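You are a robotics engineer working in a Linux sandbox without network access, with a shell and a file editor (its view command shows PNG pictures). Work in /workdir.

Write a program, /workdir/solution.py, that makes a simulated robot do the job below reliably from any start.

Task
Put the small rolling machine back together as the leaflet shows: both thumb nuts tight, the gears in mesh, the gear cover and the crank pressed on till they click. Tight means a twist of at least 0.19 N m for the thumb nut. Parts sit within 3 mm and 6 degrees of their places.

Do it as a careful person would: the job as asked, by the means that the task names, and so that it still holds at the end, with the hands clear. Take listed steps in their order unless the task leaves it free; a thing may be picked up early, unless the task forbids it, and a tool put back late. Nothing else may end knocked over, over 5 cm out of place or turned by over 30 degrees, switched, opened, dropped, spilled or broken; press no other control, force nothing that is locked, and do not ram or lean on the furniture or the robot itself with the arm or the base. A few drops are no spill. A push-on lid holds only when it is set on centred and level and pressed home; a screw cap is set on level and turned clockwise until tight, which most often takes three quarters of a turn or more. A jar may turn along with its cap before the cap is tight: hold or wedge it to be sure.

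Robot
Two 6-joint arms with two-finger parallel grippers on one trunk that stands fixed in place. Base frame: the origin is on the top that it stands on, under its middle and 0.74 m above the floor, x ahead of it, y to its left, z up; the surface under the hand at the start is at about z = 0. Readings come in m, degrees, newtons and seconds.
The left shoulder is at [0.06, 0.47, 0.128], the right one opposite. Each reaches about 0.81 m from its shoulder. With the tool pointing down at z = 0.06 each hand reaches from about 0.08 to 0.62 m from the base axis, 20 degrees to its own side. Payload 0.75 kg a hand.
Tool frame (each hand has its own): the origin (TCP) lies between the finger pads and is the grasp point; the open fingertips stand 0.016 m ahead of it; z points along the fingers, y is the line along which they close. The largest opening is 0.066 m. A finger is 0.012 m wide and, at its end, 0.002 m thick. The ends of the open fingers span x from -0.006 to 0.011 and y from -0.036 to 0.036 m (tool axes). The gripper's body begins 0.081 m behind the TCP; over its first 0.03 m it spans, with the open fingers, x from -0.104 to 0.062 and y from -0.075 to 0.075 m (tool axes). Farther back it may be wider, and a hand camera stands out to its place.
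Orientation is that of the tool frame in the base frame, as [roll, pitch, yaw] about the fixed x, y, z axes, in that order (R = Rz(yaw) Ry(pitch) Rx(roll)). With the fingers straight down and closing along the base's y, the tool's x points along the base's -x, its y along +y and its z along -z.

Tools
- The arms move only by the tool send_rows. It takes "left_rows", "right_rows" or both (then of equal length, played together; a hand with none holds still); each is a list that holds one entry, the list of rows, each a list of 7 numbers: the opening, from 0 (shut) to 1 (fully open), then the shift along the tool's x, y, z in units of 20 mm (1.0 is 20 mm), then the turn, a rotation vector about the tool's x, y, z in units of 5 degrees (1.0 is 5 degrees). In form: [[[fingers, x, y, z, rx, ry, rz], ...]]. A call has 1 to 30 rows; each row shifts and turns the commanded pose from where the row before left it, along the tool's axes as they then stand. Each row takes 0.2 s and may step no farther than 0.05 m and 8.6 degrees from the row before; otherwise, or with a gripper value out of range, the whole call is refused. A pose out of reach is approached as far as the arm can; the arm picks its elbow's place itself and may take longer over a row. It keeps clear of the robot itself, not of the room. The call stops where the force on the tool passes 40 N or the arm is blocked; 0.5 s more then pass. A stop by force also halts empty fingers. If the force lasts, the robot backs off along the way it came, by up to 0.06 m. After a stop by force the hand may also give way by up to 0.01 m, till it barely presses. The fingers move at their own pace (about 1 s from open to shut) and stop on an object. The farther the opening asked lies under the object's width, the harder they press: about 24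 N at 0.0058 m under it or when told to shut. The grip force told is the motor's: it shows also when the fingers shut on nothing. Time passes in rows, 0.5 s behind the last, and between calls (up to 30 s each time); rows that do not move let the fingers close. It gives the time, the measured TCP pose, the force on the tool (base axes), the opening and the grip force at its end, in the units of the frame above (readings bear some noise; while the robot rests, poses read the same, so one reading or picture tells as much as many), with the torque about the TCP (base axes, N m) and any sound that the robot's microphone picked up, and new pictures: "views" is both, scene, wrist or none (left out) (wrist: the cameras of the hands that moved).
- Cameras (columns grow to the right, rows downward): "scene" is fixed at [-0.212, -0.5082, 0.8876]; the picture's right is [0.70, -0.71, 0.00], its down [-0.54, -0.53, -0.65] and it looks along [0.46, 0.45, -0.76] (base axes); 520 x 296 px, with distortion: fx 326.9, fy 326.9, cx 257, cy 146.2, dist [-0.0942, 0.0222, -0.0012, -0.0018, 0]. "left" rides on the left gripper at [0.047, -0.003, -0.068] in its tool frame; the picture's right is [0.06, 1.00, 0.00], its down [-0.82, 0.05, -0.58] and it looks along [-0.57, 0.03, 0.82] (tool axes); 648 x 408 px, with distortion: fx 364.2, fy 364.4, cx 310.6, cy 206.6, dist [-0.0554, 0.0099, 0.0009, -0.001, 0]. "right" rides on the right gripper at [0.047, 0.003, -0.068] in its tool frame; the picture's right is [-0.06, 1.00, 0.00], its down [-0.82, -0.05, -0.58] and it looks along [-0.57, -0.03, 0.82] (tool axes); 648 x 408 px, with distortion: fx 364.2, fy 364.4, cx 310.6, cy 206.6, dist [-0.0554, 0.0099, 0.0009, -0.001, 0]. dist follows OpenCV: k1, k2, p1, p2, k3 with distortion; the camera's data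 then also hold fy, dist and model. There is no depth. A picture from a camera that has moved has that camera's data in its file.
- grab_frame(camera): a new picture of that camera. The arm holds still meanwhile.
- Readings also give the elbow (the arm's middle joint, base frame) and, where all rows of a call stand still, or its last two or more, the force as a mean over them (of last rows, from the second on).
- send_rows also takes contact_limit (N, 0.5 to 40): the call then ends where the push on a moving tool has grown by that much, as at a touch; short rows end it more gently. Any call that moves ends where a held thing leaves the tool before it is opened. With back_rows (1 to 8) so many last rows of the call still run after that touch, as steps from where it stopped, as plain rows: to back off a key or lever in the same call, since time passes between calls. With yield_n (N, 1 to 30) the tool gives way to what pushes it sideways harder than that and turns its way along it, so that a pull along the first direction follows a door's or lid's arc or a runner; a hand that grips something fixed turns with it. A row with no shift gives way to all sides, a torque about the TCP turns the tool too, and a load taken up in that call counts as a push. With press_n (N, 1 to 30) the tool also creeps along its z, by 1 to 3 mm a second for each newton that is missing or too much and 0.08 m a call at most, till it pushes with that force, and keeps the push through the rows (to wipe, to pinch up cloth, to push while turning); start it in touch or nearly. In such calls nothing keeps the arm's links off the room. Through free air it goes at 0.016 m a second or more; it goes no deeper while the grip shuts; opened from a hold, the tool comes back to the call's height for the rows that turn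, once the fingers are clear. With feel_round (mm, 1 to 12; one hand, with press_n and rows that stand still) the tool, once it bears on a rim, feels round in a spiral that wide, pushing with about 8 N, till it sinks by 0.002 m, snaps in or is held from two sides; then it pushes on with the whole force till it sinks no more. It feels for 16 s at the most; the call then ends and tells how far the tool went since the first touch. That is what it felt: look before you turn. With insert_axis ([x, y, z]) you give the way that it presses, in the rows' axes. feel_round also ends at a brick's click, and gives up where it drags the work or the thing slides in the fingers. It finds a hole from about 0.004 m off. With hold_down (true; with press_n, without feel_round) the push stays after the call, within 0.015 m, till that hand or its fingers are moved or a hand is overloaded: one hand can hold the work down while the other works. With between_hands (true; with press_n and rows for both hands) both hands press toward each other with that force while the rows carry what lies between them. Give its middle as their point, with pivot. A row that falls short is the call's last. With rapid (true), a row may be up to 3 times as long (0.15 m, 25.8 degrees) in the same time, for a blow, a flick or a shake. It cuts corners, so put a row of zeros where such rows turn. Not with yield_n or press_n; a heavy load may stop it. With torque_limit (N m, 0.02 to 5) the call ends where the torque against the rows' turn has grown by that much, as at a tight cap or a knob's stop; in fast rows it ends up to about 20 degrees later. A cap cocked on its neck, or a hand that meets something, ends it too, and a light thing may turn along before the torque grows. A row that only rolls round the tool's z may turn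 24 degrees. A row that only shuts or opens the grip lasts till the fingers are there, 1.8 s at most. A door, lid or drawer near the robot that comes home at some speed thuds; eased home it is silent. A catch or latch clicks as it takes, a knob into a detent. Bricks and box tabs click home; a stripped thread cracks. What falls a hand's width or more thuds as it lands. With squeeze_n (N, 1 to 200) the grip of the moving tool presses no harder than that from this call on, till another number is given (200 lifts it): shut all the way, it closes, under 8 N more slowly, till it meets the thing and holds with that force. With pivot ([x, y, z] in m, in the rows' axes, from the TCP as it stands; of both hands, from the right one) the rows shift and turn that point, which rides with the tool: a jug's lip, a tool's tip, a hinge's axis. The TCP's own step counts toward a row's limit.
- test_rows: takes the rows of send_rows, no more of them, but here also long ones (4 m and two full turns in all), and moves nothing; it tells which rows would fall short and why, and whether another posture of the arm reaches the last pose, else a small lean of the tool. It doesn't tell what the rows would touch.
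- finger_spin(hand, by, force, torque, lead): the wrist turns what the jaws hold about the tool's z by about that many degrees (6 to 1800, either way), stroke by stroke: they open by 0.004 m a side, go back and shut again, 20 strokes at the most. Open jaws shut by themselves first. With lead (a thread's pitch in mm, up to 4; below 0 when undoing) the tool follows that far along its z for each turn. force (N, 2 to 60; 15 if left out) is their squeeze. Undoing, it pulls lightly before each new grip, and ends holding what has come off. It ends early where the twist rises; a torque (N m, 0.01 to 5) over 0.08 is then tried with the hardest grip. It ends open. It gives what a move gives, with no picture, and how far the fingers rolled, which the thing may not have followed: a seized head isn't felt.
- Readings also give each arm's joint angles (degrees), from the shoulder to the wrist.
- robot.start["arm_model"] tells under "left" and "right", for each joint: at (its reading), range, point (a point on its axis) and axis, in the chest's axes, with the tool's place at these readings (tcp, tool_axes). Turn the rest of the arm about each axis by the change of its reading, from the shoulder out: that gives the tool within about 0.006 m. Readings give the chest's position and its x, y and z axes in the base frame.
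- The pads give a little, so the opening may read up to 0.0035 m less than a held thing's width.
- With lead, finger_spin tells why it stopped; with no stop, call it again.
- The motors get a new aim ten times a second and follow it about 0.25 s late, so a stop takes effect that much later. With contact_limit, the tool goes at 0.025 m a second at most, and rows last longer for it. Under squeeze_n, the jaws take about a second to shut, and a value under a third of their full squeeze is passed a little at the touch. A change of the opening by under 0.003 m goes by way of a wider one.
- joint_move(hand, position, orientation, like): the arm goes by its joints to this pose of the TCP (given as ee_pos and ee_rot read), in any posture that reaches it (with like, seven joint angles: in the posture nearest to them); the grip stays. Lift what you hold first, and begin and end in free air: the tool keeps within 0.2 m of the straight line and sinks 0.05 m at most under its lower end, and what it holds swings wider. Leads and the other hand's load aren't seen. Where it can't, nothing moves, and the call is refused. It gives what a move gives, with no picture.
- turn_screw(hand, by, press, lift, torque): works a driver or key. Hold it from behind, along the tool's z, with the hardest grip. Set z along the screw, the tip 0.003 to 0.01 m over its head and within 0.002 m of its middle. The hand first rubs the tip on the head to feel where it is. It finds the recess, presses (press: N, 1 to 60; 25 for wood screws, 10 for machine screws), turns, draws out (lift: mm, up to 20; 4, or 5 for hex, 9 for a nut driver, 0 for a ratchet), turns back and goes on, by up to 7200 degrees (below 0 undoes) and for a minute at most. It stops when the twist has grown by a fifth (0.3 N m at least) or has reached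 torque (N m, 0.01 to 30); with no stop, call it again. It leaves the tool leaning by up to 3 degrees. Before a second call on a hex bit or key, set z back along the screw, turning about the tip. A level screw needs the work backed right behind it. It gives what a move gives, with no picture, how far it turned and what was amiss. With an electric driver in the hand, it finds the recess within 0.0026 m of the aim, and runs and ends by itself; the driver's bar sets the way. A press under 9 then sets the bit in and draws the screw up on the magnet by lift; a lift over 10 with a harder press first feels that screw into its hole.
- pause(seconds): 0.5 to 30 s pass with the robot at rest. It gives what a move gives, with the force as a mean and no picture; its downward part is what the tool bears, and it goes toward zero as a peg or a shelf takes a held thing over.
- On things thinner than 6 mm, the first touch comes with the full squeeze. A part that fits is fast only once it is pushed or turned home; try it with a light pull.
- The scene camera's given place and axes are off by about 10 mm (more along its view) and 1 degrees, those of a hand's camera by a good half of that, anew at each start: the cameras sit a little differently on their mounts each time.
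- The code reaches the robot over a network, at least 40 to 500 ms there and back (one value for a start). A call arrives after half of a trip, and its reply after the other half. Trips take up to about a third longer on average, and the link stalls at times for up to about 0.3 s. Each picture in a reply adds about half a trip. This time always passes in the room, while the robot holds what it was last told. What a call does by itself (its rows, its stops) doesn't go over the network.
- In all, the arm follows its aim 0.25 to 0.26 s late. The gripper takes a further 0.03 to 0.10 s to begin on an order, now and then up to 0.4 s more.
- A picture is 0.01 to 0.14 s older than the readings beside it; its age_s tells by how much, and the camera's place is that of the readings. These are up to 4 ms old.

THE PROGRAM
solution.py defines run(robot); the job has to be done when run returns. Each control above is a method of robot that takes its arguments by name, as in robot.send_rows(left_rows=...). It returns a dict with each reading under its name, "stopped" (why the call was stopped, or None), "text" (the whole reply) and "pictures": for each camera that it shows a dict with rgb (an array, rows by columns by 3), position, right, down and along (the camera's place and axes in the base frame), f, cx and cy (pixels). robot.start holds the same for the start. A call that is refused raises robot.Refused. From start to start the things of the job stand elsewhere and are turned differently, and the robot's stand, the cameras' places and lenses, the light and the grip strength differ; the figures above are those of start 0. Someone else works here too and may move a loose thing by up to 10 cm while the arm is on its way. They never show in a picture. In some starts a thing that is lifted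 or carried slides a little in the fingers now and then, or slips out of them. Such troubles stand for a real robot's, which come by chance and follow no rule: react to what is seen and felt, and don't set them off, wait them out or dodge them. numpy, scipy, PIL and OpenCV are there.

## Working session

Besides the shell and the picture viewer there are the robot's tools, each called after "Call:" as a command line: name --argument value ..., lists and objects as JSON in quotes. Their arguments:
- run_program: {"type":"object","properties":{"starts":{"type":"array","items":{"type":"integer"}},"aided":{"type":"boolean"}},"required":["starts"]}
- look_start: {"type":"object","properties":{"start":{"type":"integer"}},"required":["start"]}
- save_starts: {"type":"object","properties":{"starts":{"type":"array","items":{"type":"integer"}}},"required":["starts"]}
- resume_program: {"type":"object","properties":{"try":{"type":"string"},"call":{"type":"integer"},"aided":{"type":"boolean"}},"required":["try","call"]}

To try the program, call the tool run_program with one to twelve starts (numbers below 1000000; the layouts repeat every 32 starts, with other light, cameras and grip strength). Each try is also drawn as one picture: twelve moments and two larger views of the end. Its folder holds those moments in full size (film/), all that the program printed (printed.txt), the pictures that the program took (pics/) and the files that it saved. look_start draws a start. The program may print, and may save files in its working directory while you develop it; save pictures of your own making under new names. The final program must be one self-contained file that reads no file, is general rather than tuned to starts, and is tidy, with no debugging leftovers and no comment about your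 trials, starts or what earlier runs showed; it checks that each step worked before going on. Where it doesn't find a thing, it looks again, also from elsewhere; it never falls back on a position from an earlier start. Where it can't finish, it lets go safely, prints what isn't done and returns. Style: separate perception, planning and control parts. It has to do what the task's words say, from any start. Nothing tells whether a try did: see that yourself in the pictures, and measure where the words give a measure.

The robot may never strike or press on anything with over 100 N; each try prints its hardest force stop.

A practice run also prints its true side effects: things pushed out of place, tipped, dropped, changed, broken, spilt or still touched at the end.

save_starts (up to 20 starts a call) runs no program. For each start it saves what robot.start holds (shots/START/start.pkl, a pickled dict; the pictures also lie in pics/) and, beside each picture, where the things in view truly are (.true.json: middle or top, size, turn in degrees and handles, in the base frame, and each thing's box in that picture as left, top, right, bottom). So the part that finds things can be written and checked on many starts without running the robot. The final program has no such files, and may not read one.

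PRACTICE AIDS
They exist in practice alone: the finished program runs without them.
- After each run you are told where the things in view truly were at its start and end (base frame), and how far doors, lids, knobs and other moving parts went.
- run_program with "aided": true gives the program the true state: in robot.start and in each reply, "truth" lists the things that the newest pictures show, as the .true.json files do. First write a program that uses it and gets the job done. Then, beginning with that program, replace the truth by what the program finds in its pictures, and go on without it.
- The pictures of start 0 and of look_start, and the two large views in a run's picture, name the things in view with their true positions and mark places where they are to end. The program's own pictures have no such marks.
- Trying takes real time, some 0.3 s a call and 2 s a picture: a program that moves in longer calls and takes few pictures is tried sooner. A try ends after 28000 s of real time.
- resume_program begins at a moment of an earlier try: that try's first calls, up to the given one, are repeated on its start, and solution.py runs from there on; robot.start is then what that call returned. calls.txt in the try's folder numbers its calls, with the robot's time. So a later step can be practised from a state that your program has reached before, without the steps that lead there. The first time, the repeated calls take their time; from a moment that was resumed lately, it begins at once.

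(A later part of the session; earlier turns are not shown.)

```bash
cd /workdir; ls; wc -l src/*.py x/*.py tools/*.py
```

```text
pics
runs
shots
solution.py
src
start0
tools
v
x
   192 src/a_base.py
   188 src/b_shapes.py
   147 src/c_kit.py
   309 src/d_vision.py
   241 src/e_scan.py
    27 src/f_bench.py
   194 src/g_plan.py
   140 src/h_grasp.py
   174 src/i_arm.py
   218 src/j_crew.py
   147 src/k_fetch.py
   206 src/l_fit.py
    92 src/m_job.py
    47 x/dev.py
    22 x/e1.py
    16 x/e10.py
    12 x/e11.py
    27 x/e12.py
    14 x/e2.py
    21 x/e3.py
    20 x/e4.py
    23 x/e5.py
    11 x/e6.py
    24 x/e7.py
    18 x/e8.py
     9 x/e9.py
   107 x/lab.py
    25 x/pk.py
     6 tools/build.py
    45 tools/core.py
    10 tools/crops.py
    29 tools/d1.py
    17 tools/d2.py
     7 tools/d3.py
    27 tools/feas.py
    60 tools/fingers.py
     9 tools/fits.py
    74 tools/hous.py
    35 tools/kin.py
    14 tools/lay.py
    22 tools/layplot.py
    53 tools/ld.py
    11 tools/mont.py
    11 tools/plot.py
     4 tools/sl.py
    23 tools/sm.py
    17 tools/t_cal.py
    17 tools/t_crank.py
    19 tools/t_free.py
    11 tools/t_insp.py
     9 tools/t_r2.py
    12 tools/t_rough.py
    36 tools/t_scan.py
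    22 tools/t_search.py
     9 tools/t_track.py
    43 tools/xlib.py
  3323 total
```

```bash
cd /workdir; cat src/i_arm.py src/j_crew.py
```

```text
# ---------------------------------------------------------------------------
# Control: one arm
# ---------------------------------------------------------------------------

FULL_OPENING = 0.066


class Dropped(Trouble):
    """A part has left the fingers."""

    def __init__(self, part):
        super().__init__("the %s slipped out of the fingers" % part.shape.name)
        self.part = part


class Arm:
    """Moves an arm by its joints, allowing for their friction, and takes its pictures."""

    PLAY = np.array([0.35, 0.48, 0.41, 0.16, 0.12, 0.33]) * DEG
    STILL = np.array([0.1, 0.1, 0.13, 0.1, 0.1, 0.15]) * DEG

    def __init__(self, robot, side):
        self.robot, self.side = robot, side
        shoulder = np.add(robot.start["chest position"], robot.start["arm_model"][side]["point"][1])
        self.chain = Chain(side, shoulder)
        self.read(robot.start)
        self.mount = inv(self.chain.forward(self.q)) @ Picture(robot.start["pictures"][side]).pose
        self.aim, self.drift, self.grip = self.q, np.zeros(6), 1.0
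        self.load, self.last_picture, self.snaps = None, None, 0

    def read(self, reply):
        self.reply = reply
        R = Rotation.from_euler("xyz", reply[self.side + "_ee_rot"], degrees=True).as_matrix()
        rough = np.delete(reply[self.side + "_joint angles"], 2) * DEG
        q = self.chain.inverse(pose(R, reply[self.side + "_ee_pos"]))
        self.q = q if q is not None and np.abs(q - rough).max() < DEG else rough
        self.opening = reply[self.side + "_opening"]
        self.force = np.array(reply[self.side + "_contact_force"])
        self.torque = np.array(reply[self.side + "_wrist_torque"])

    @property
    def tool(self):
        return self.chain.true_pose(self.q)

    @property
    def held(self):
        """The load where it is now."""
        return Thing(self.load.shape, self.tool @ self.load.pose)

    def bias(self, q):
        """How far a joint's aim must lie from it to bear the arm's weight."""
        upper, _, hand = self.chain.levers(q)
        prior = [0, -0.68 - 0.5 * upper - 0.4 * hand, -0.47 - 0.7 * upper + 0.6 * hand, 0, 0.2 * upper - hand, 0]
        return np.array(prior) * DEG + self.drift

    def take_aim(self):
        """Give the arm an aim outright, a little up and drawn in, so that the rows start from a known one."""
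        here = self.chain.forward(self.q)
        for back in (0.0, 0.03, 0.06, 0.09, 0.12):
            T = pose(p=0.025 * Z + back * unit((self.chain.shoulder - here[:3, 3]) * [1, 1, 0])) @ here
            aim = self.chain.inverse(T)
            if aim is not None and aim[2] > 45 * DEG:
                angles = Rotation.from_matrix(T[:3, :3]).as_euler("xyz", degrees=True)
                self.read(self.robot.joint_move(hand=self.side, position=T[:3, 3].tolist(), orientation=angles.tolist(),
                                                like=list(self.reply[self.side + "_joint angles"])))
                self.aim = aim
                return

    def rows_along(self, aims, pace):
        rows, last = [], self.aim
        for q in aims:
            n = 1
            while True:
                poses = [self.chain.forward(last + (q - last) * i / n) for i in range(n + 1)]
                steps = np.array([untwist(inv(A) @ B) for A, B in zip(poses, poses[1:])])
                excess = max(norm(steps[:, :3]).max() / pace, norm(steps[:, 3:]).max() / (8.3 * DEG))
                if excess <= 1:
                    break
                n = max(n + 1, int(n * excess))
            for i, step in enumerate(steps):
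                row = np.r_[self.grip, step[:3] / 0.02, step[3:] / (5 * DEG)]
                rows.append((row.tolist(), last + (q - last) * (i + 1) / n))
            last = q
        return rows

    def send(self, aims, pace=0.04, **options):
        """Send the joints through these aims; tells why the arm stopped, if it did."""
        rows = self.rows_along(aims, pace)
        for first in range(0, len(rows), 30):
            batch = rows[first:first + 30]
            self.read(self.robot.send_rows(**{self.side + "_rows": [[row for row, _ in batch]]}, **options))
            stopped = self.reply["stopped"] or ("out of reach" if "out of reach" in self.reply["text"] else None)
            self.aim = self.q if stopped else batch[-1][1]
            self.snaps += "snap" in self.reply["text"] or "click" in self.reply["text"]
            if self.load and self.opening < 0.4 * HANDLING[self.load.shape].width * MM:
                part, self.load = self.held, None
                raise Dropped(part)
            if stopped:
                return stopped
        return None

    def follow(self, path, free=True, **options):
        """Go through joint readings, with the aim ahead of each joint by its friction."""
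        aims, last, sense = [], self.q, np.zeros(6)
        for q in path:
            moves = np.abs(q - last) > self.STILL
            sense = np.where(moves, np.sign(q - last), sense)
            aims.append(q + self.bias(q) + sense * self.PLAY)
            last = np.where(moves, q, last)
        stopped = self.send(aims + aims[-1:], **options)
        if free and not stopped:
            lead = self.aim - self.q - self.bias(self.q)
            expected = np.where(sense != 0, sense * self.PLAY, np.clip(lead, -self.PLAY, self.PLAY))
            self.drift = np.clip(self.drift + 0.55 * (lead - expected), -2.5 * DEG, 2.5 * DEG)
        return stopped

    def joints_for(self, T):
        q = self.chain.joints_for(T)
        if q is None:
            raise Trouble("a pose is out of reach")
        return q

    def move(self, T, pace=0.012, **options):
        """Move the tool straight to a pose."""
        A = self.tool
        n = int(max(norm(T[:3, 3] - A[:3, 3]) / (0.8 * pace), norm(untwist(inv(A) @ T)[3:]) / (6 * DEG))) + 1
        return self.follow([self.joints_for(blend(A, T, (i + 1) / n)) for i in range(n)], **options)

    def settle(self, T, across=0.9 * MM, up=1.0 * MM, turn=0.6 * DEG, point=(0, 0, 0), tries=6, free=True):
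        """Repeat a move until a point of the tool is near enough; the demand eases with each try."""
        for n in range(tries):
            miss, ease = apply(T, point) - apply(self.tool, point), 1 + 0.12 * n
            if norm(miss[:2]) < across * ease and abs(miss[2]) < up * ease \
                    and norm(untwist(inv(T) @ self.tool)[3:]) < turn * ease:
                break
            self.follow([self.joints_for(T)], free)

    def set_fingers(self, opening, **options):
        self.grip = float(np.clip(opening / FULL_OPENING, 0, 1))
        self.send([self.aim] * 2, **options)

    def let_go(self):
        """Open the fingers a little; gives the load as it was left."""
        part, self.load = self.held, None
        self.set_fingers(self.opening + 9 * MM)
        return part

    def see_load(self, picture, others=(), fresh=False):
        """Find how the load sits in the fingers now."""
        shape, place = self.load.shape, self.load.pose
        closing = unit(Y - place[1, 2] * place[:3, 2])
        pinch = inv(place) @ pose(np.c_[np.cross(closing, place[:3, 2]), closing, place[:3, 2]], PAD)
        turn = 3 if shape in (GEAR, CRANK) else 0.5
        tight = (1, 0.3, 1, 0.4, 0.7, turn) if fresh else (0.4, 0.1, 0.5, 0.1, 0.2, turn / 3)
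        fit = track(picture, shape, self.tool @ place, spread_about(pinch, *tight),
                    spread_about(pinch, 2, 0.3, 3, 0.4, 3, turn), others)
        if fit.support > 0.45:
            self.load.pose = inv(self.tool) @ fit.pose
        return fit.support > 0.45

    def picture(self):
        self.send([self.aim], views="wrist")
        picture = self.last_picture = Picture(self.reply["pictures"][self.side])
        picture.pose, picture.joints = self.tool @ self.mount, self.q
        picture.mask_fingers(self.mount, self.opening)
        return picture

    def preview(self, q):
        """The last picture's frame, moved to where the camera stands at these joints."""
        picture = copy.copy(self.last_picture)
        picture.pose = self.chain.true_pose(q) @ self.mount
        return picture


# ---------------------------------------------------------------------------
# Control: both arms at the bench, moving about and looking
# ---------------------------------------------------------------------------

class Crew:
    """The two arms, of which one works at a time while the other stands aside."""

    def __init__(self, robot):
        self.left, self.right = self.arms = Arm(robot, "left"), Arm(robot, "right")
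        self.bench = Bench([arm.chain.shoulder for arm in self.arms])
        self.active = None

    def other(self, arm):
        return self.right if arm is self.left else self.left

    @staticmethod
    def parked(arm):
        return arm.joints_for(tool_frame([0.32, 0.43 * arm.chain.sign, 0.28], -0.15 * arm.chain.sign))

    def space(self, arm, *skip, opening=None, loaded=True):
        """The room that an arm has once the other one stands aside."""
        other = self.other(arm)
        aside = arm_points(other.chain, self.parked(other) if self.active is other else other.q)
        return Space(arm.chain, np.vstack([self.bench.points(*skip), aside]), self.bench.wall, self.bench.floor,
                     opening or arm.opening, arm.load if loaded else None)

    def go(self, arm, q):
        if self.active is self.other(arm):
            self.park(self.active)
        self.active = arm
        for _ in range(3):
            space = self.space(arm)
            route = space.route(arm.q, q, 14 * MM) or space.route(arm.q, q, 5 * MM)
            if route is None:
                raise Trouble("there is no free way for the %s arm" % arm.side)
            stopped = arm.follow(route)
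            if not stopped:
                return
            say("go stopped", stopped)  #dev
            arm.move(shift(z=0.02) @ arm.tool)
        raise Trouble("the %s arm is held up: %s" % (arm.side, stopped))

    def park(self, arm):
        self.go(arm, self.parked(arm))
        self.active = None

    def look(self, arm, target, distance, bearing=0.0, slant=0.3, screens=()):
        """A picture of a target; None if the arm has no view of it."""
        q = plan_view(self.space(arm), screens, arm.mount, target, distance, bearing, slant)
        if q is None:
            return None
        self.go(arm, q)
        return arm.picture()

    def sweep(self, coverage, take_in, enough, most):
        """Take the views of a coverage in turn until enough has been seen, or so many were taken."""
        while most and coverage.views:
            gain, arm, q = coverage.next_view(self.active)
            if enough(gain):
                return
            if self.space(arm).gap(q) > 18 * MM:
                self.go(arm, q)
                picture = arm.picture()
                take_in(picture)
                coverage.add(picture, self.bench.things())
                say("sweep", arm.side, "%.3f" % gain)  #dev
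                most -= 1


def table_cells():
    """Points all over the part of the table that the arms can work on."""
    cells = sheet_of(np.arange(-0.08, 0.56, 0.015), np.arange(-0.42, 0.7, 0.015)).reshape(-1, 3)
    return cells[norm(np.abs(cells) - [0.06, 0.47, 0]) > 0.11]


def resting(shape):
    return [shift(z=PLATE_REST if shape is PLATE else 0.0)]


class Survey:
    """The first look round: calibrates both arms, finds the parts and maps the table."""

    VIEWS = (0.3, 0, 0.2), (0.3, 1.4, 0.5), (0.3, -1.4, 0.5), (0.3, 3.1, 0.4), (0.3, 0, 0.55), (0.27, 0, 0)

    def __init__(self, crew):
        self.crew, self.bench = crew, crew.bench
        self.pictures = {arm: [] for arm in crew.arms}

    def run(self):
        crew = self.crew
        for arm in (crew.right, crew.left):
            arm.take_aim()
        crew.park(crew.right)
        for arm in crew.arms:
            self.find_mount(arm)
        self.calibrate(crew.left, HOUSING, np.array([0.24, 0.12, 0]))
        plate = self.find_landmark(crew.left, PLATE, np.array([0.34, -0.04, 0]), rough=False)
        self.align(plate, self.calibrate(crew.right, PLATE, plate[:3, 3]))
        self.take_stock()

    @staticmethod
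    def find_mount(arm):
        shots = []
        for opening in (0.03, 0.008, FULL_OPENING):
            arm.set_fingers(opening)
            arm.picture()
            shots.append((Picture(arm.reply["pictures"][arm.side]), arm.opening))
        arm.mount = fit_mount(shots, arm.mount)

    def find_landmark(self, arm, shape, near, rough):
        """The pose of a large thing, looked for round a likely place."""
        cells, found = table_cells(), []

        def take_in(picture):
            found.extend(fit for fit in sightings(Overhead(picture), shape, resting(shape)[0], rough=rough)
                         if fit.support > 0.75)

        self.crew.sweep(Coverage(cells, np.exp(-norm(cells - near) / 0.06), [arm]), take_in, lambda _: found, 12)
        if not found:
            raise Trouble("the %s was not found" % shape.name)
        return upright(found[0].pose[:3, 3] * [1, 1, 0], yaw_of(found[0].pose)) @ resting(shape)[0]

    def calibrate(self, arm, shape, near):
        """Learn an arm's errors from views all round one thing; gives that thing's pose."""
        for _ in range(3):
            calibration = Calibration(arm.chain, arm.mount, self.find_landmark(arm, shape, near, rough=True))
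            pictures = []
            for distance, bearing, slant in self.VIEWS:
                landmark = Thing(shape, calibration.landmark())
                picture = self.crew.look(arm, landmark.middle * [1, 1, 0.6], distance + 0.03 * (shape is PLATE),
                                         bearing, slant)
                if picture is None:
                    continue
                spread = calibration.spread(arm.q) if calibration.views else \
                    spread_about(inv(landmark.pose) @ picture.pose, 10, 10, 8, 2.5, 2.5, 4)
                fit = locate(picture, shape, landmark.pose, spread)
                if fit.support > 0.65:
                    calibration.add(arm.q, inv(picture.pose) @ fit.pose, fit.information)
                    arm.mount = calibration.mount()
                    pictures.append(picture)
            if len(pictures) >= 4:
                self.pictures[arm] = pictures
                say("calibrated", arm.side, len(pictures), calibration.x[:9] / DEG)  #dev
                return calibration.landmark()
        raise Trouble("the %s arm could not be calibrated" % arm.side)

    def align(self, by_left, by_right):
        """Correct both waists so that the arms agree on where one thing lies."""
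        left, right = (np.cross(Z, T[:3, 3] - arm.chain.shoulder)[:2] for arm, T in zip(self.crew.arms, (by_left, by_right)))
        turns = np.linalg.solve(np.c_[left, -right], (by_right - by_left)[:2, 3])
        say("align", turns / DEG, "yaw left", wrap(yaw_of(by_left) + turns[0] - yaw_of(by_right) - turns[1], np.pi) / DEG)  #dev
        if np.abs(turns).max() < 4.5 * DEG:
            for arm, turn in zip(self.crew.arms, turns):
                arm.chain.offsets = arm.chain.offsets - arm.chain.sign * turn * np.eye(6)[0]

    def take_stock(self):
        crew, bench = self.crew, self.bench
        search, pictures = Search(LOOSE, resting), []
        cells = table_cells()
        cells = np.vstack([cells, cells[(cells[:, 1] > 0.1) & (cells[:, 1] < 0.58) & (cells[:, 0] > 0.05)][::2] + 0.08 * Z])
        coverage = Coverage(cells, np.ones(len(cells)), crew.arms)

        def take_in(picture):
            search.add(picture)
            pictures.append(picture)

        for arm, earlier in self.pictures.items():
            for picture in earlier:
                picture.pose = arm.chain.true_pose(picture.joints) @ arm.mount
                take_in(picture)
                coverage.add(picture, bench.things())
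        crew.sweep(coverage, take_in, lambda gain: gain < 0.02 and not search.missing(), 24)
        found = search.found()
        for thing in found:
            thing.pose = upright(thing.pose[:3, 3] * [1, 1, 0], yaw_of(thing.pose)) @ resting(thing.shape)[0]
        if HOUSING in search.missing():
            raise Trouble("the housing was not found")
        bench.machine = next(thing for thing in found if thing.shape is HOUSING)
        bench.parts = [thing for thing in found if thing.shape is not HOUSING]
        bench.fixtures += [Thing(REST, shift(z=-PLATE_REST) @ part.pose) for part in found if part.shape is PLATE]
        for _ in range(4):
            if find_rack(crew, pictures, RACKED):
                break
            crew.sweep(coverage, take_in, lambda _: False, 3)
        else:
            raise Trouble("the rack was not found")
        for picture in pictures:
            bench.table.add(picture, bench.things())
        bench.read_map()
        bench.floor = 0.0


def find_rack(crew, pictures, racked):
    """Find the rack by the parts in it and enter both; tells whether that worked."""
    bench = crew.bench
    for guess in rack_guesses(pictures, racked):
        things = [Thing(shape, guess @ pose(p=np.array(place) * MM)) for shape, place in racked]
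        picture = crew.look(crew.left, apply(guess, 0.08 * Z), 0.32, slant=0.35)
        pictures += [picture] if picture else []
        seen = []
        for thing, (_, place) in zip(things, racked):
            others = [other for other in things if other is not thing] + [Thing(RACK, guess)]
            views = sorted(pictures, key=lambda view: -view.shows(thing.skin).mean())[:3]
            fit = max((locate(view, thing.shape, thing.pose, rest_spread(thing.shape, thing.pose, 5, 1), others)
                       for view in views), key=lambda fit: fit.support * min(fit.count, 80))
            if fit.support > 0.6:
                thing.pose = upright([*fit.pose[:2, 3], thing.pose[2, 3]], yaw_of(guess))
                seen.append((np.array(place[:2]) * MM, fit.pose[:2, 3]))
        say("rack", six(guess), len(seen))  #dev
        if len(seen) >= max(len(racked) - 1, 1):
            bench.rack = Thing(RACK, level_fit(*map(np.array, zip(*seen))) if len(seen) > 2 else guess)
            for thing in things:
                thing.pose = upright(thing.pose[:3, 3], yaw_of(bench.rack.pose))
            bench.parts += things
            return True
    return False
```

```bash
cd /workdir; cat src/k_fetch.py src/l_fit.py src/m_job.py
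```

```text
# ---------------------------------------------------------------------------
# Control: fetching parts
# ---------------------------------------------------------------------------

class Fetcher:
    """Brings a part into the hand of an arm that can take it to its goal."""

    RELAY_COST = 1.5

    def __init__(self, crew):
        self.crew, self.bench = crew, crew.bench
        self.source = None

    def fetch(self, shape, goal):
        """Gives the arm that then holds the part."""
        for attempt in range(8):
            if not any(part.shape is shape for part in self.bench.parts):
                self.find_again(shape, self.bench.machine.middle)
            _, arm, part, relay = min((self.plan(part, goal) for part in self.bench.parts if part.shape is shape),
                                      key=lambda plan: plan[0])
            if arm is None:
                raise Trouble("no arm can bring the %s to its place" % shape.name)
            if not self.take(arm, part, relay or goal, attempt):
                continue
            if relay is None:
                return arm
            self.put_down(arm, relay)
        raise Trouble("the %s could not be picked up" % shape.name)

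    def space(self, arm, part):
        return self.crew.space(arm, part, opening=HANDLING[part.shape].width * MM + 9 * MM, loaded=False)

    def berth_of(self, part):
        if self.bench.machine.distance(part.middle) < 8 * MM:
            return Berth(part.pose, max((LONG_TOP if part.pose[2, 3] > 0.1 else DECK) * MM + 8 * MM - part.pose[2, 3], 0))
        return Berth(part.pose, HANDLING[part.shape].lift * MM)

    def plan(self, part, goal):
        """(cost, arm, part, relay): who takes the part, and where it is left for the other arm, if it must be."""
        crew, shape, source = self.crew, part.shape, self.berth_of(part)
        spaces = {arm: self.space(arm, part) for arm in crew.arms}
        plans = [(plan_grip(spaces[arm], shape, source, goal)[0], arm, part, None) for arm in crew.arms]
        if min(plan[0] for plan in plans) > self.RELAY_COST + 1.5 and shape in LOOSE:
            taker = min(crew.arms, key=lambda arm: softness(arm.chain, goal.pose))
            giver = crew.other(taker)
            cost, relay = plan_relay(spaces[giver], spaces[taker], shape, source, goal, self.spots(part))
            plans.append((cost + self.RELAY_COST, giver, part, relay))
        say("plans", shape.name, ["%.1f" % plan[0] for plan in plans])  #dev
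        best = min(plans, key=lambda plan: plan[0])
        return best if best[0] < np.inf else (np.inf, None, part, None)

    def spots(self, part):
        radius = norm(part.shape.corners[:, :2]).max()
        for margin in (0.04, 0.025, 0.012):
            spots = self.bench.table.free_spots(self.bench.things(part), radius + margin)
            spots = spots[(spots[:, 0] > 0.1) & (np.abs(spots[:, 1]) < 0.25)]
            if len(spots) > 5:
                break
        return spots

    def sees(self, picture, part, spread):
        """Correct a part's pose by a picture; tells whether it shows the part there."""
        fit = locate(picture, part.shape, part.pose, spread, self.bench.near(part))
        if fit.support > 0.5 and fit.count > 15:
            part.pose = fit.pose
            return True
        return False

    def take(self, arm, part, goal, attempt):
        """Pick a part up; tells whether the arm then holds it."""
        crew, shape, width = self.crew, part.shape, HANDLING[part.shape].width * MM
        top = apply(part.pose, [0, 0, shape.bounds[1, 2] - 5 * MM])
        lean = 1.5 if is_tall(shape) else 0.3
        arm.set_fingers(FULL_OPENING)
        picture = crew.look(arm, top, 0.15 + 0.03 * (shape is PLATE), (0, 0, 1, -1)[attempt % 4], 0.4, self.bench.near(part))
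        if picture and not self.sees(picture, part, rest_spread(shape, part.pose, 5, 1.5, lean)):
            return self.miss(part, picture)
        self.source = self.berth_of(part)
        _, grip = plan_grip(self.space(arm, part), shape, self.source, goal)
        if grip is None:
            return False
        arm.set_fingers(width + SPARE)
        crew.go(arm, arm.joints_for(shift(z=max(clearing(shape), 0.025)) @ part.pose @ grip))
        spread = rest_spread(shape, part.pose, *((1.2, 0.8, 0.3) if picture else (5, 1.5, lean)))
        picture = arm.picture()
        if not self.sees(picture, part, spread):
            return self.miss(part, picture)
        T = part.pose @ grip
        stopped = arm.move(shift(z=6 * MM) @ T)
        arm.settle(shift(z=6 * MM) @ T, 2 * MM, 2 * MM, DEG, PAD, 2)
        stopped = stopped or arm.move(T)
        arm.settle(T, 1.1 * MM, 0.9 * MM, 0.8 * DEG, PAD)
        if not stopped and norm(apply(arm.tool, PAD) - apply(T, PAD)) < 3.5 * MM:
            arm.set_fingers(0)
        say("pick", arm.side, shape.name, "tilt %.0f" % (np.arcsin(grip[2, 0]) / DEG), six(inv(T) @ arm.tool), "open", arm.opening, arm.reply[arm.side + "_grasp_force"], arm.force)  #dev
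        if not -3.5 * MM < arm.opening - width < 2.5 * MM:
            arm.set_fingers(width + SPARE)
            arm.move(shift(z=clearing(shape)) @ T)
            return False
        astray = untwist(inv(arm.tool) @ T) * [1, 0, 1, 0, 1, shape is CRANK]
        arm.load = Thing(shape, twist(astray) @ inv(grip))
        self.bench.parts.remove(part)
        arm.move(shift(z=self.source.rise) @ arm.tool)
        arm.see_load(arm.picture(), fresh=True)
        return True

    def put_down(self, arm, berth):
        """Stand the load on a berth and enter it as a part that waits."""
        shape = arm.load.shape
        options = place_options(self.crew.space(arm, opening=arm.opening + 9 * MM, loaded=False), shape,
                                inv(arm.load.pose), berth)
        place = options[0][1] if options else berth.pose
        self.crew.go(arm, arm.joints_for(shift(z=berth.rise) @ place @ inv(arm.load.pose)))
        arm.see_load(arm.picture())
        T = place @ inv(arm.load.pose)
        arm.move(shift(z=berth.rise) @ T)
        arm.settle(shift(z=berth.rise) @ T, point=arm.load.pose[:3, 3], up=3 * MM, tries=3)
        arm.move(shift(z=-1.5 * MM) @ T, pace=0.005, free=False)
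        part = arm.let_go()
        part.pose = upright([*part.pose[:2, 3], place[2, 3]], yaw_of(part.pose))
        self.bench.parts.append(part)
        arm.move(shift(z=max(clearing(shape), 0.025)) @ arm.tool)

    def miss(self, part, picture):
        """A part is not where it was: look for it."""
        say("MISSING", part.shape.name)  #dev
        self.bench.parts.remove(part)
        self.find_again(part.shape, part.middle, [picture])
        return False

    def find_again(self, shape, near, pictures=()):
        """Look for a part, first round a likely place, and enter it."""
        crew, cells = self.crew, table_cells()
        search = Search({shape: 1}, resting, self.bench.things())
        for picture in pictures:
            search.add(picture)
        for arm in crew.arms:
            arm.set_fingers(FULL_OPENING)
            arm.picture()
        coverage = Coverage(cells, np.exp(-norm((cells - near)[:, :2]) / 0.09), crew.arms)
        crew.sweep(coverage, search.add, lambda _: not search.missing(0.3), 30)
        if search.missing():
            raise Trouble("the %s is lost" % shape.name)
        self.bench.parts += search.found()
        say("FOUND", shape.name, six(self.bench.parts[-1].pose))  #dev


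# ---------------------------------------------------------------------------
# Control: setting a part into the machine
# ---------------------------------------------------------------------------

def machine_spread(machine, across, up, lean, turn):
    return spread_about([0, 0, machine.shape.points[:, 2].mean()], across, across, up, lean, lean, turn)


def see_machine(bench, picture, hiding):
    """Correct the machine's pose by a picture; tells whether it shows the machine there."""
    machine, others = bench.machine, hiding + bench.near(bench.machine)
    middle = machine.shape.points.mean(0)
    level = upright([*apply(machine.pose, middle)[:2], middle[2]], yaw_of(machine.pose)) @ pose(p=-middle)
    fit = track(picture, machine.shape, level, machine_spread(machine, 1, 0.7, 0.2, 0.4),
                machine_spread(machine, 5, 1, 0.3, 3), others)
    if fit.support > 0.55 and fit.count > 30:
        machine.pose = fit.pose
        return True
    return False


class Fitting:
    """Takes the part that an arm holds down through the gates of its step; heights are in mm."""

    TRIALS = [(r * np.cos(a), r * np.sin(a), turn) for r, a, turn in
              zip(np.sqrt(np.linspace(-0.6, 7, 40).clip(0)), np.arange(40) * 2.4, itertools.cycle((0, 0, 1, -1, 0)))]

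    def __init__(self, crew, arm, step, yaw):
        self.crew, self.bench, self.arm, self.step = crew, crew.bench, arm, step
        machine = self.bench.machine
        goal = Berth(machine.pose @ upright((step.x * MM, 0, step.rest * MM), yaw), step.rise)
        options = place_options(crew.space(arm, opening=arm.opening + 9 * MM, loaded=False), step.shape,
                                inv(arm.load.pose), goal)
        if not options:
            raise Trouble("the %s cannot be set in as it is held" % step.shape.name)
        self.yaw = yaw_of(inv(machine.pose) @ options[0][1])
        self.top = step.rest + step.rise / MM
        self.lookout = self.above = self.tool_at(self.top)

    def tool_at(self, height, x=0, y=0, turn=0):
        turn *= {GEAR: 4, PLATE: 0.3}.get(self.step.shape, 1) * DEG
        place = upright(np.array([self.step.x + x, y, height]) * MM, self.yaw + turn)
        return self.bench.machine.pose @ place @ inv(self.arm.load.pose)

    @property
    def height(self):
        return apply(inv(self.bench.machine.pose), self.arm.held.pose[:3, 3])[2] / MM

    def tell(self, *words):  #dev
        say("  ", *words, six(inv(self.bench.machine.pose @ upright((self.step.x * MM, 0, 0), self.yaw)) @ self.arm.held.pose), self.arm.force)  #dev

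    def run(self):
        self.inspect()
        for gate in self.step.gates:
            self.pass_gate(gate)
        self.press_home()

    def see(self):
        picture = self.arm.picture()
        self.arm.see_load(picture, [self.bench.machine])
        return see_machine(self.bench, picture, [self.arm.held])

    def inspect(self):
        """Measure part and machine in one picture from a lookout, and hover over the place."""
        arm, machine = self.arm, self.bench.machine
        lookouts = plan_inspection(self.crew.space(arm), arm.preview, machine, machine_spread(machine, 4, 1, 0.3, 1.5),
                                   np.array([self.step.x, 0, self.step.gates[-1]]) * MM, self.tool_at(self.top))
        for self.lookout, self.above in itertools.islice(lookouts, 4):
            self.crew.go(arm, arm.joints_for(self.lookout))
            if self.see():
                return self.approach()
        raise Trouble("the machine is not where it was")

    def approach(self):
        self.arm.move(self.tool_at(self.top + (self.above[2, 3] - self.tool_at(self.top)[2, 3]) / MM))
        self.arm.move(self.tool_at(self.top))

    def look_again(self, gate, n):
        """Before a new try at a gate: the part may have given way in the fingers."""
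        if not is_tall(self.step.shape):
            self.hover(gate + 3, (0, 0, 0), False, 0)
            self.see()
        if gate == self.step.gates[0] and n % (4 if is_tall(self.step.shape) else 8) == 0:
            for T in (self.tool_at(self.top), self.above, self.lookout):
                self.arm.move(T)
            self.see()
            self.approach()

    def hover(self, height, trial, free, tries):
        T = self.tool_at(height, *trial)
        self.descend(height + 12)
        self.arm.move(T, pace=0.005, free=free)
        self.arm.settle(T, 0.6 * MM, 1.5 * MM, point=self.arm.load.pose[:3, 3], tries=tries, free=free)

    def descend(self, height):
        """Go down a stretch on which nothing should be in the way."""
        while self.height > height + 4:
            goal = max(height, self.height - 20)
            self.arm.move(self.tool_at(goal), pace=0.006, free=False)
            if self.height > goal + 7:
                raise Trouble("the %s is stuck on its way down" % self.step.shape.name)
            if goal == height:
                break

    def pass_gate(self, gate):
        """Peck lightly at a gate, a little to all sides if need be, until the part goes through."""
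        free, through = gate == self.step.gates[0], max(gate - 3, self.step.rest + 2.3)
        for n, trial in enumerate(self.TRIALS):
            if n:
                self.look_again(gate, n)
            self.hover(gate + 3, trial, free, 5 if free else 2)
            self.tell("hover")  #dev
            self.arm.move(self.tool_at(gate - 3.5, *trial), pace=0.003, free=False)
            self.tell("PECK", gate, n)  #dev
            if self.height < gate - 1.2 or self.arm.force[2] < 3:
                self.arm.move(self.tool_at(gate - 6.5, *trial), pace=0.003, free=False)
                self.tell("on")  #dev
                if self.height < through:
                    return
        raise Trouble("the %s does not go in" % self.step.shape.name)

    def press_home(self):
        arm, step, snaps = self.arm, self.step, self.arm.snaps
        self.descend(step.rest + 8)
        for depth in (3, 6, 9, 13, 17, 22):
            arm.move(self.tool_at(step.rest - depth), pace=0.003, free=False)
            self.tell("seat", depth)  #dev
            if arm.snaps > snaps if step.shape in (COVER, CRANK) else self.height < step.rest + 2 or depth > 6:
                break
        arm.move(self.tool_at(self.height + 0.5), free=False)


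class NutDriver:
    """Turns a nut down its thread, stroke by stroke, and tightens it."""

    OPENING, SEATED, TIGHT = 0.031, 0.15, 0.25

    def __init__(self, crew, nut):
        self.crew, self.bench, self.nut = crew, crew.bench, nut
        plans = [(*plan_stroke(crew.space(arm, nut, opening=self.OPENING), nut.pose), arm) for arm in crew.arms]
        _, self.grips, self.arm = min(plans, key=lambda plan: plan[0])
        say("stroke plans", ["%.1f" % plan[0] for plan in plans], self.grips and (len(self.grips), 180 - lean_of(self.grips[0]) / DEG))  #dev
        if self.grips is None:
            raise Trouble("no arm can turn the thumb nut")

    def run(self):
        arm = self.arm
        arm.set_fingers(self.OPENING + 5 * MM)
        above = shift(z=0.03) @ self.nut.pose @ self.grips[0]
        self.crew.go(arm, arm.joints_for(above))
        self.see(4)
        arm.move(self.nut.pose @ self.grips[0])
        turned, seated = 0, False
        while turned < 14 * 360 * DEG:
            self.grasp()
            if seated and self.tighten():
                break
            seated, angle = self.turn(self.grips, self.SEATED)
            turned += max(angle, 120 * DEG * seated)
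            self.return_to_start()
        else:
            raise Trouble("the thumb nut does not get tight")
        self.return_to_start()
        arm.move(shift(z=0.03) @ arm.tool)

    def see(self, across):
        nut = self.nut
        fit = locate(self.arm.picture(), NUT, nut.pose, rest_spread(NUT, nut.pose, across, 1, 0.1), [self.bench.machine])
        if fit.support > 0.5:
            place = np.r_[fit.pose[:2, 3], np.clip(fit.pose[2, 3], PLATE_TOP * MM, (PLATE_TOP + THREAD) * MM)]
            nut.pose = pose(nut.pose[:3, :3], place)
            say("   nut at", fit.pose[:3, 3] / MM)  #dev

    def grasp(self):
        self.see(1.5)
        self.arm.settle(self.nut.pose @ self.grips[0], 0.8 * MM, 1.0 * MM, 2 * DEG, PAD * Z, 4)
        self.arm.set_fingers(0)
        if abs(self.arm.opening - HANDLING[NUT].width * MM) > 3.5 * MM:
            raise Trouble("the fingers do not find the thumb nut")

    def turn(self, grips, torque):
        """Turn through these grips; gives whether the twist rose by so much, and the angle."""
        arm, before = self.arm, self.arm.tool
        stopped = arm.follow([arm.joints_for(self.nut.pose @ grip) for grip in grips[1:]], free=False, torque_limit=torque)
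        angle = -yaw_of(arm.tool @ inv(before)) % (2 * np.pi)
        say("  stroke %.0f" % (angle / DEG), stopped, arm.torque, arm.force, arm.opening)  #dev
        return bool(stopped) and "torque" in stopped, angle if angle < 350 * DEG else 0

    def tighten(self):
        """Turn slowly until the twist is well over what is asked; tells whether it got there."""
        grips = [upright((0, 0, 0), -2.5 * DEG * k) @ self.grips[0] for k in range(24)]
        reached, _ = self.turn(grips, self.TIGHT)
        if not reached and self.arm.torque[2] < self.TIGHT:
            self.return_to_start()
            self.grasp()
            return False
        return True

    def return_to_start(self):
        arm = self.arm
        arm.set_fingers(self.OPENING)
        joints = [arm.joints_for(self.nut.pose @ grip) for grip in self.grips]
        here = np.argmin([travel(q, arm.q) for q in joints])
        arm.follow(joints[here::-1])


# ---------------------------------------------------------------------------
# Control: the steps of the leaflet
# ---------------------------------------------------------------------------

class Job:
    def __init__(self, robot):
        self.crew = Crew(robot)
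        self.bench, self.fetcher = self.crew.bench, Fetcher(self.crew)
        self.done, self.gear_turn = 0, 0.0

    def run(self):
        Survey(self.crew).run()
        self.assemble()

    def assemble(self):
        for step in STEPS[self.done:]:
            keep(self, "step %d %s" % (self.done, step.shape.name))  #dev
            self.do(step)
            self.done += 1
            self.bench.machine.shape = machine_shape(self.done)

    def yaw_for(self, step):
        """A part's turn in the machine; the second gear's teeth go between those of the first."""
        return TOOTH / 2 - self.gear_turn if step.shape is GEAR and step.x < 0 else 0.0

    def do(self, step):
        for _ in range(6):
            try:
                part = self.set_in(step)
            except Dropped as drop:
                say("DROPPED", step.shape.name, drop.part.middle / MM)  #dev
                self.fetcher.find_again(step.shape, drop.part.middle)
                continue
            if self.check(step, part):
                if step.shape is NUT:
                    NutDriver(self.crew, part).run()
                self.bench.parts.remove(part)
                return
        raise Trouble("the %s does not sit in its place" % step.shape.name)

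    def set_in(self, step):
        """Fetch a part, set it into the machine and let go of it; gives the part."""
        yaw = self.yaw_for(step)
        place = self.bench.machine.pose @ upright((step.x * MM, 0, step.rest * MM), yaw)
        arm = self.fetcher.fetch(step.shape, Berth(place, step.rise))
        Fitting(self.crew, arm, step, yaw).run()
        part = arm.let_go()
        self.bench.parts.append(part)
        arm.move(shift(z=max(clearing(step.shape), step.rise if step.rise < 0.06 else 0)) @ arm.tool)
        return part

    def check(self, step, part):
        """Look whether a part sits in its place, and note where it is."""
        crew, machine, arm, shape = self.crew, self.bench.machine, self.crew.active, step.shape
        tall = is_tall(shape)
        arm.set_fingers(FULL_OPENING)
        across = wrap(yaw_of(machine.pose) + np.pi / 2 - yaw_to(arm.chain.shoulder - machine.middle), np.pi)
        for bearing in across + np.array([0, np.pi, 0.7, -0.7]):
            turn = yaw_of(inv(machine.pose) @ part.pose)
            place = upright((step.x * MM, 0, step.rest * MM), turn)
            part.pose = machine.pose @ place
            picture = crew.look(arm, part.middle, 0.24 if tall else 0.18, bearing, 0.7)
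            if picture is None or not see_machine(self.bench, picture, []):
                continue
            guess = machine.pose @ place
            fit = locate(picture, shape, guess, rest_spread(shape, guess, 0.8, 4, 1), [machine])
            off = inv(guess) @ fit.pose
            say("CHECK", shape.name, "%.2f" % fit.support, six(off), "turn %.1f" % (yaw_of(place @ off) / DEG))  #dev
            if fit.support > 0.5:
                part.pose = fit.pose
                if shape is GEAR and step.x > 0:
                    self.gear_turn = yaw_of(place @ off)
                return off[2, 3] < (2.5 if shape is PLATE else 4) * MM and (shape is not CRANK or abs(yaw_of(place @ off)) < 4 * DEG)
        return True

    def stand_clear(self):
        for arm in self.crew.arms:
            if arm.load:
                self.fetcher.put_down(arm, self.fetcher.source)
        if self.crew.active:
            self.crew.park(self.crew.active)


def run(robot):
    job = Job(robot)
    try:
        job.run()
    except (Trouble, robot.Refused) as trouble:
        print("Stopped: %s. Not done: %s." % (trouble, ", ".join(step.shape.name for step in STEPS[job.done:])))
    job.stand_clear()
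```

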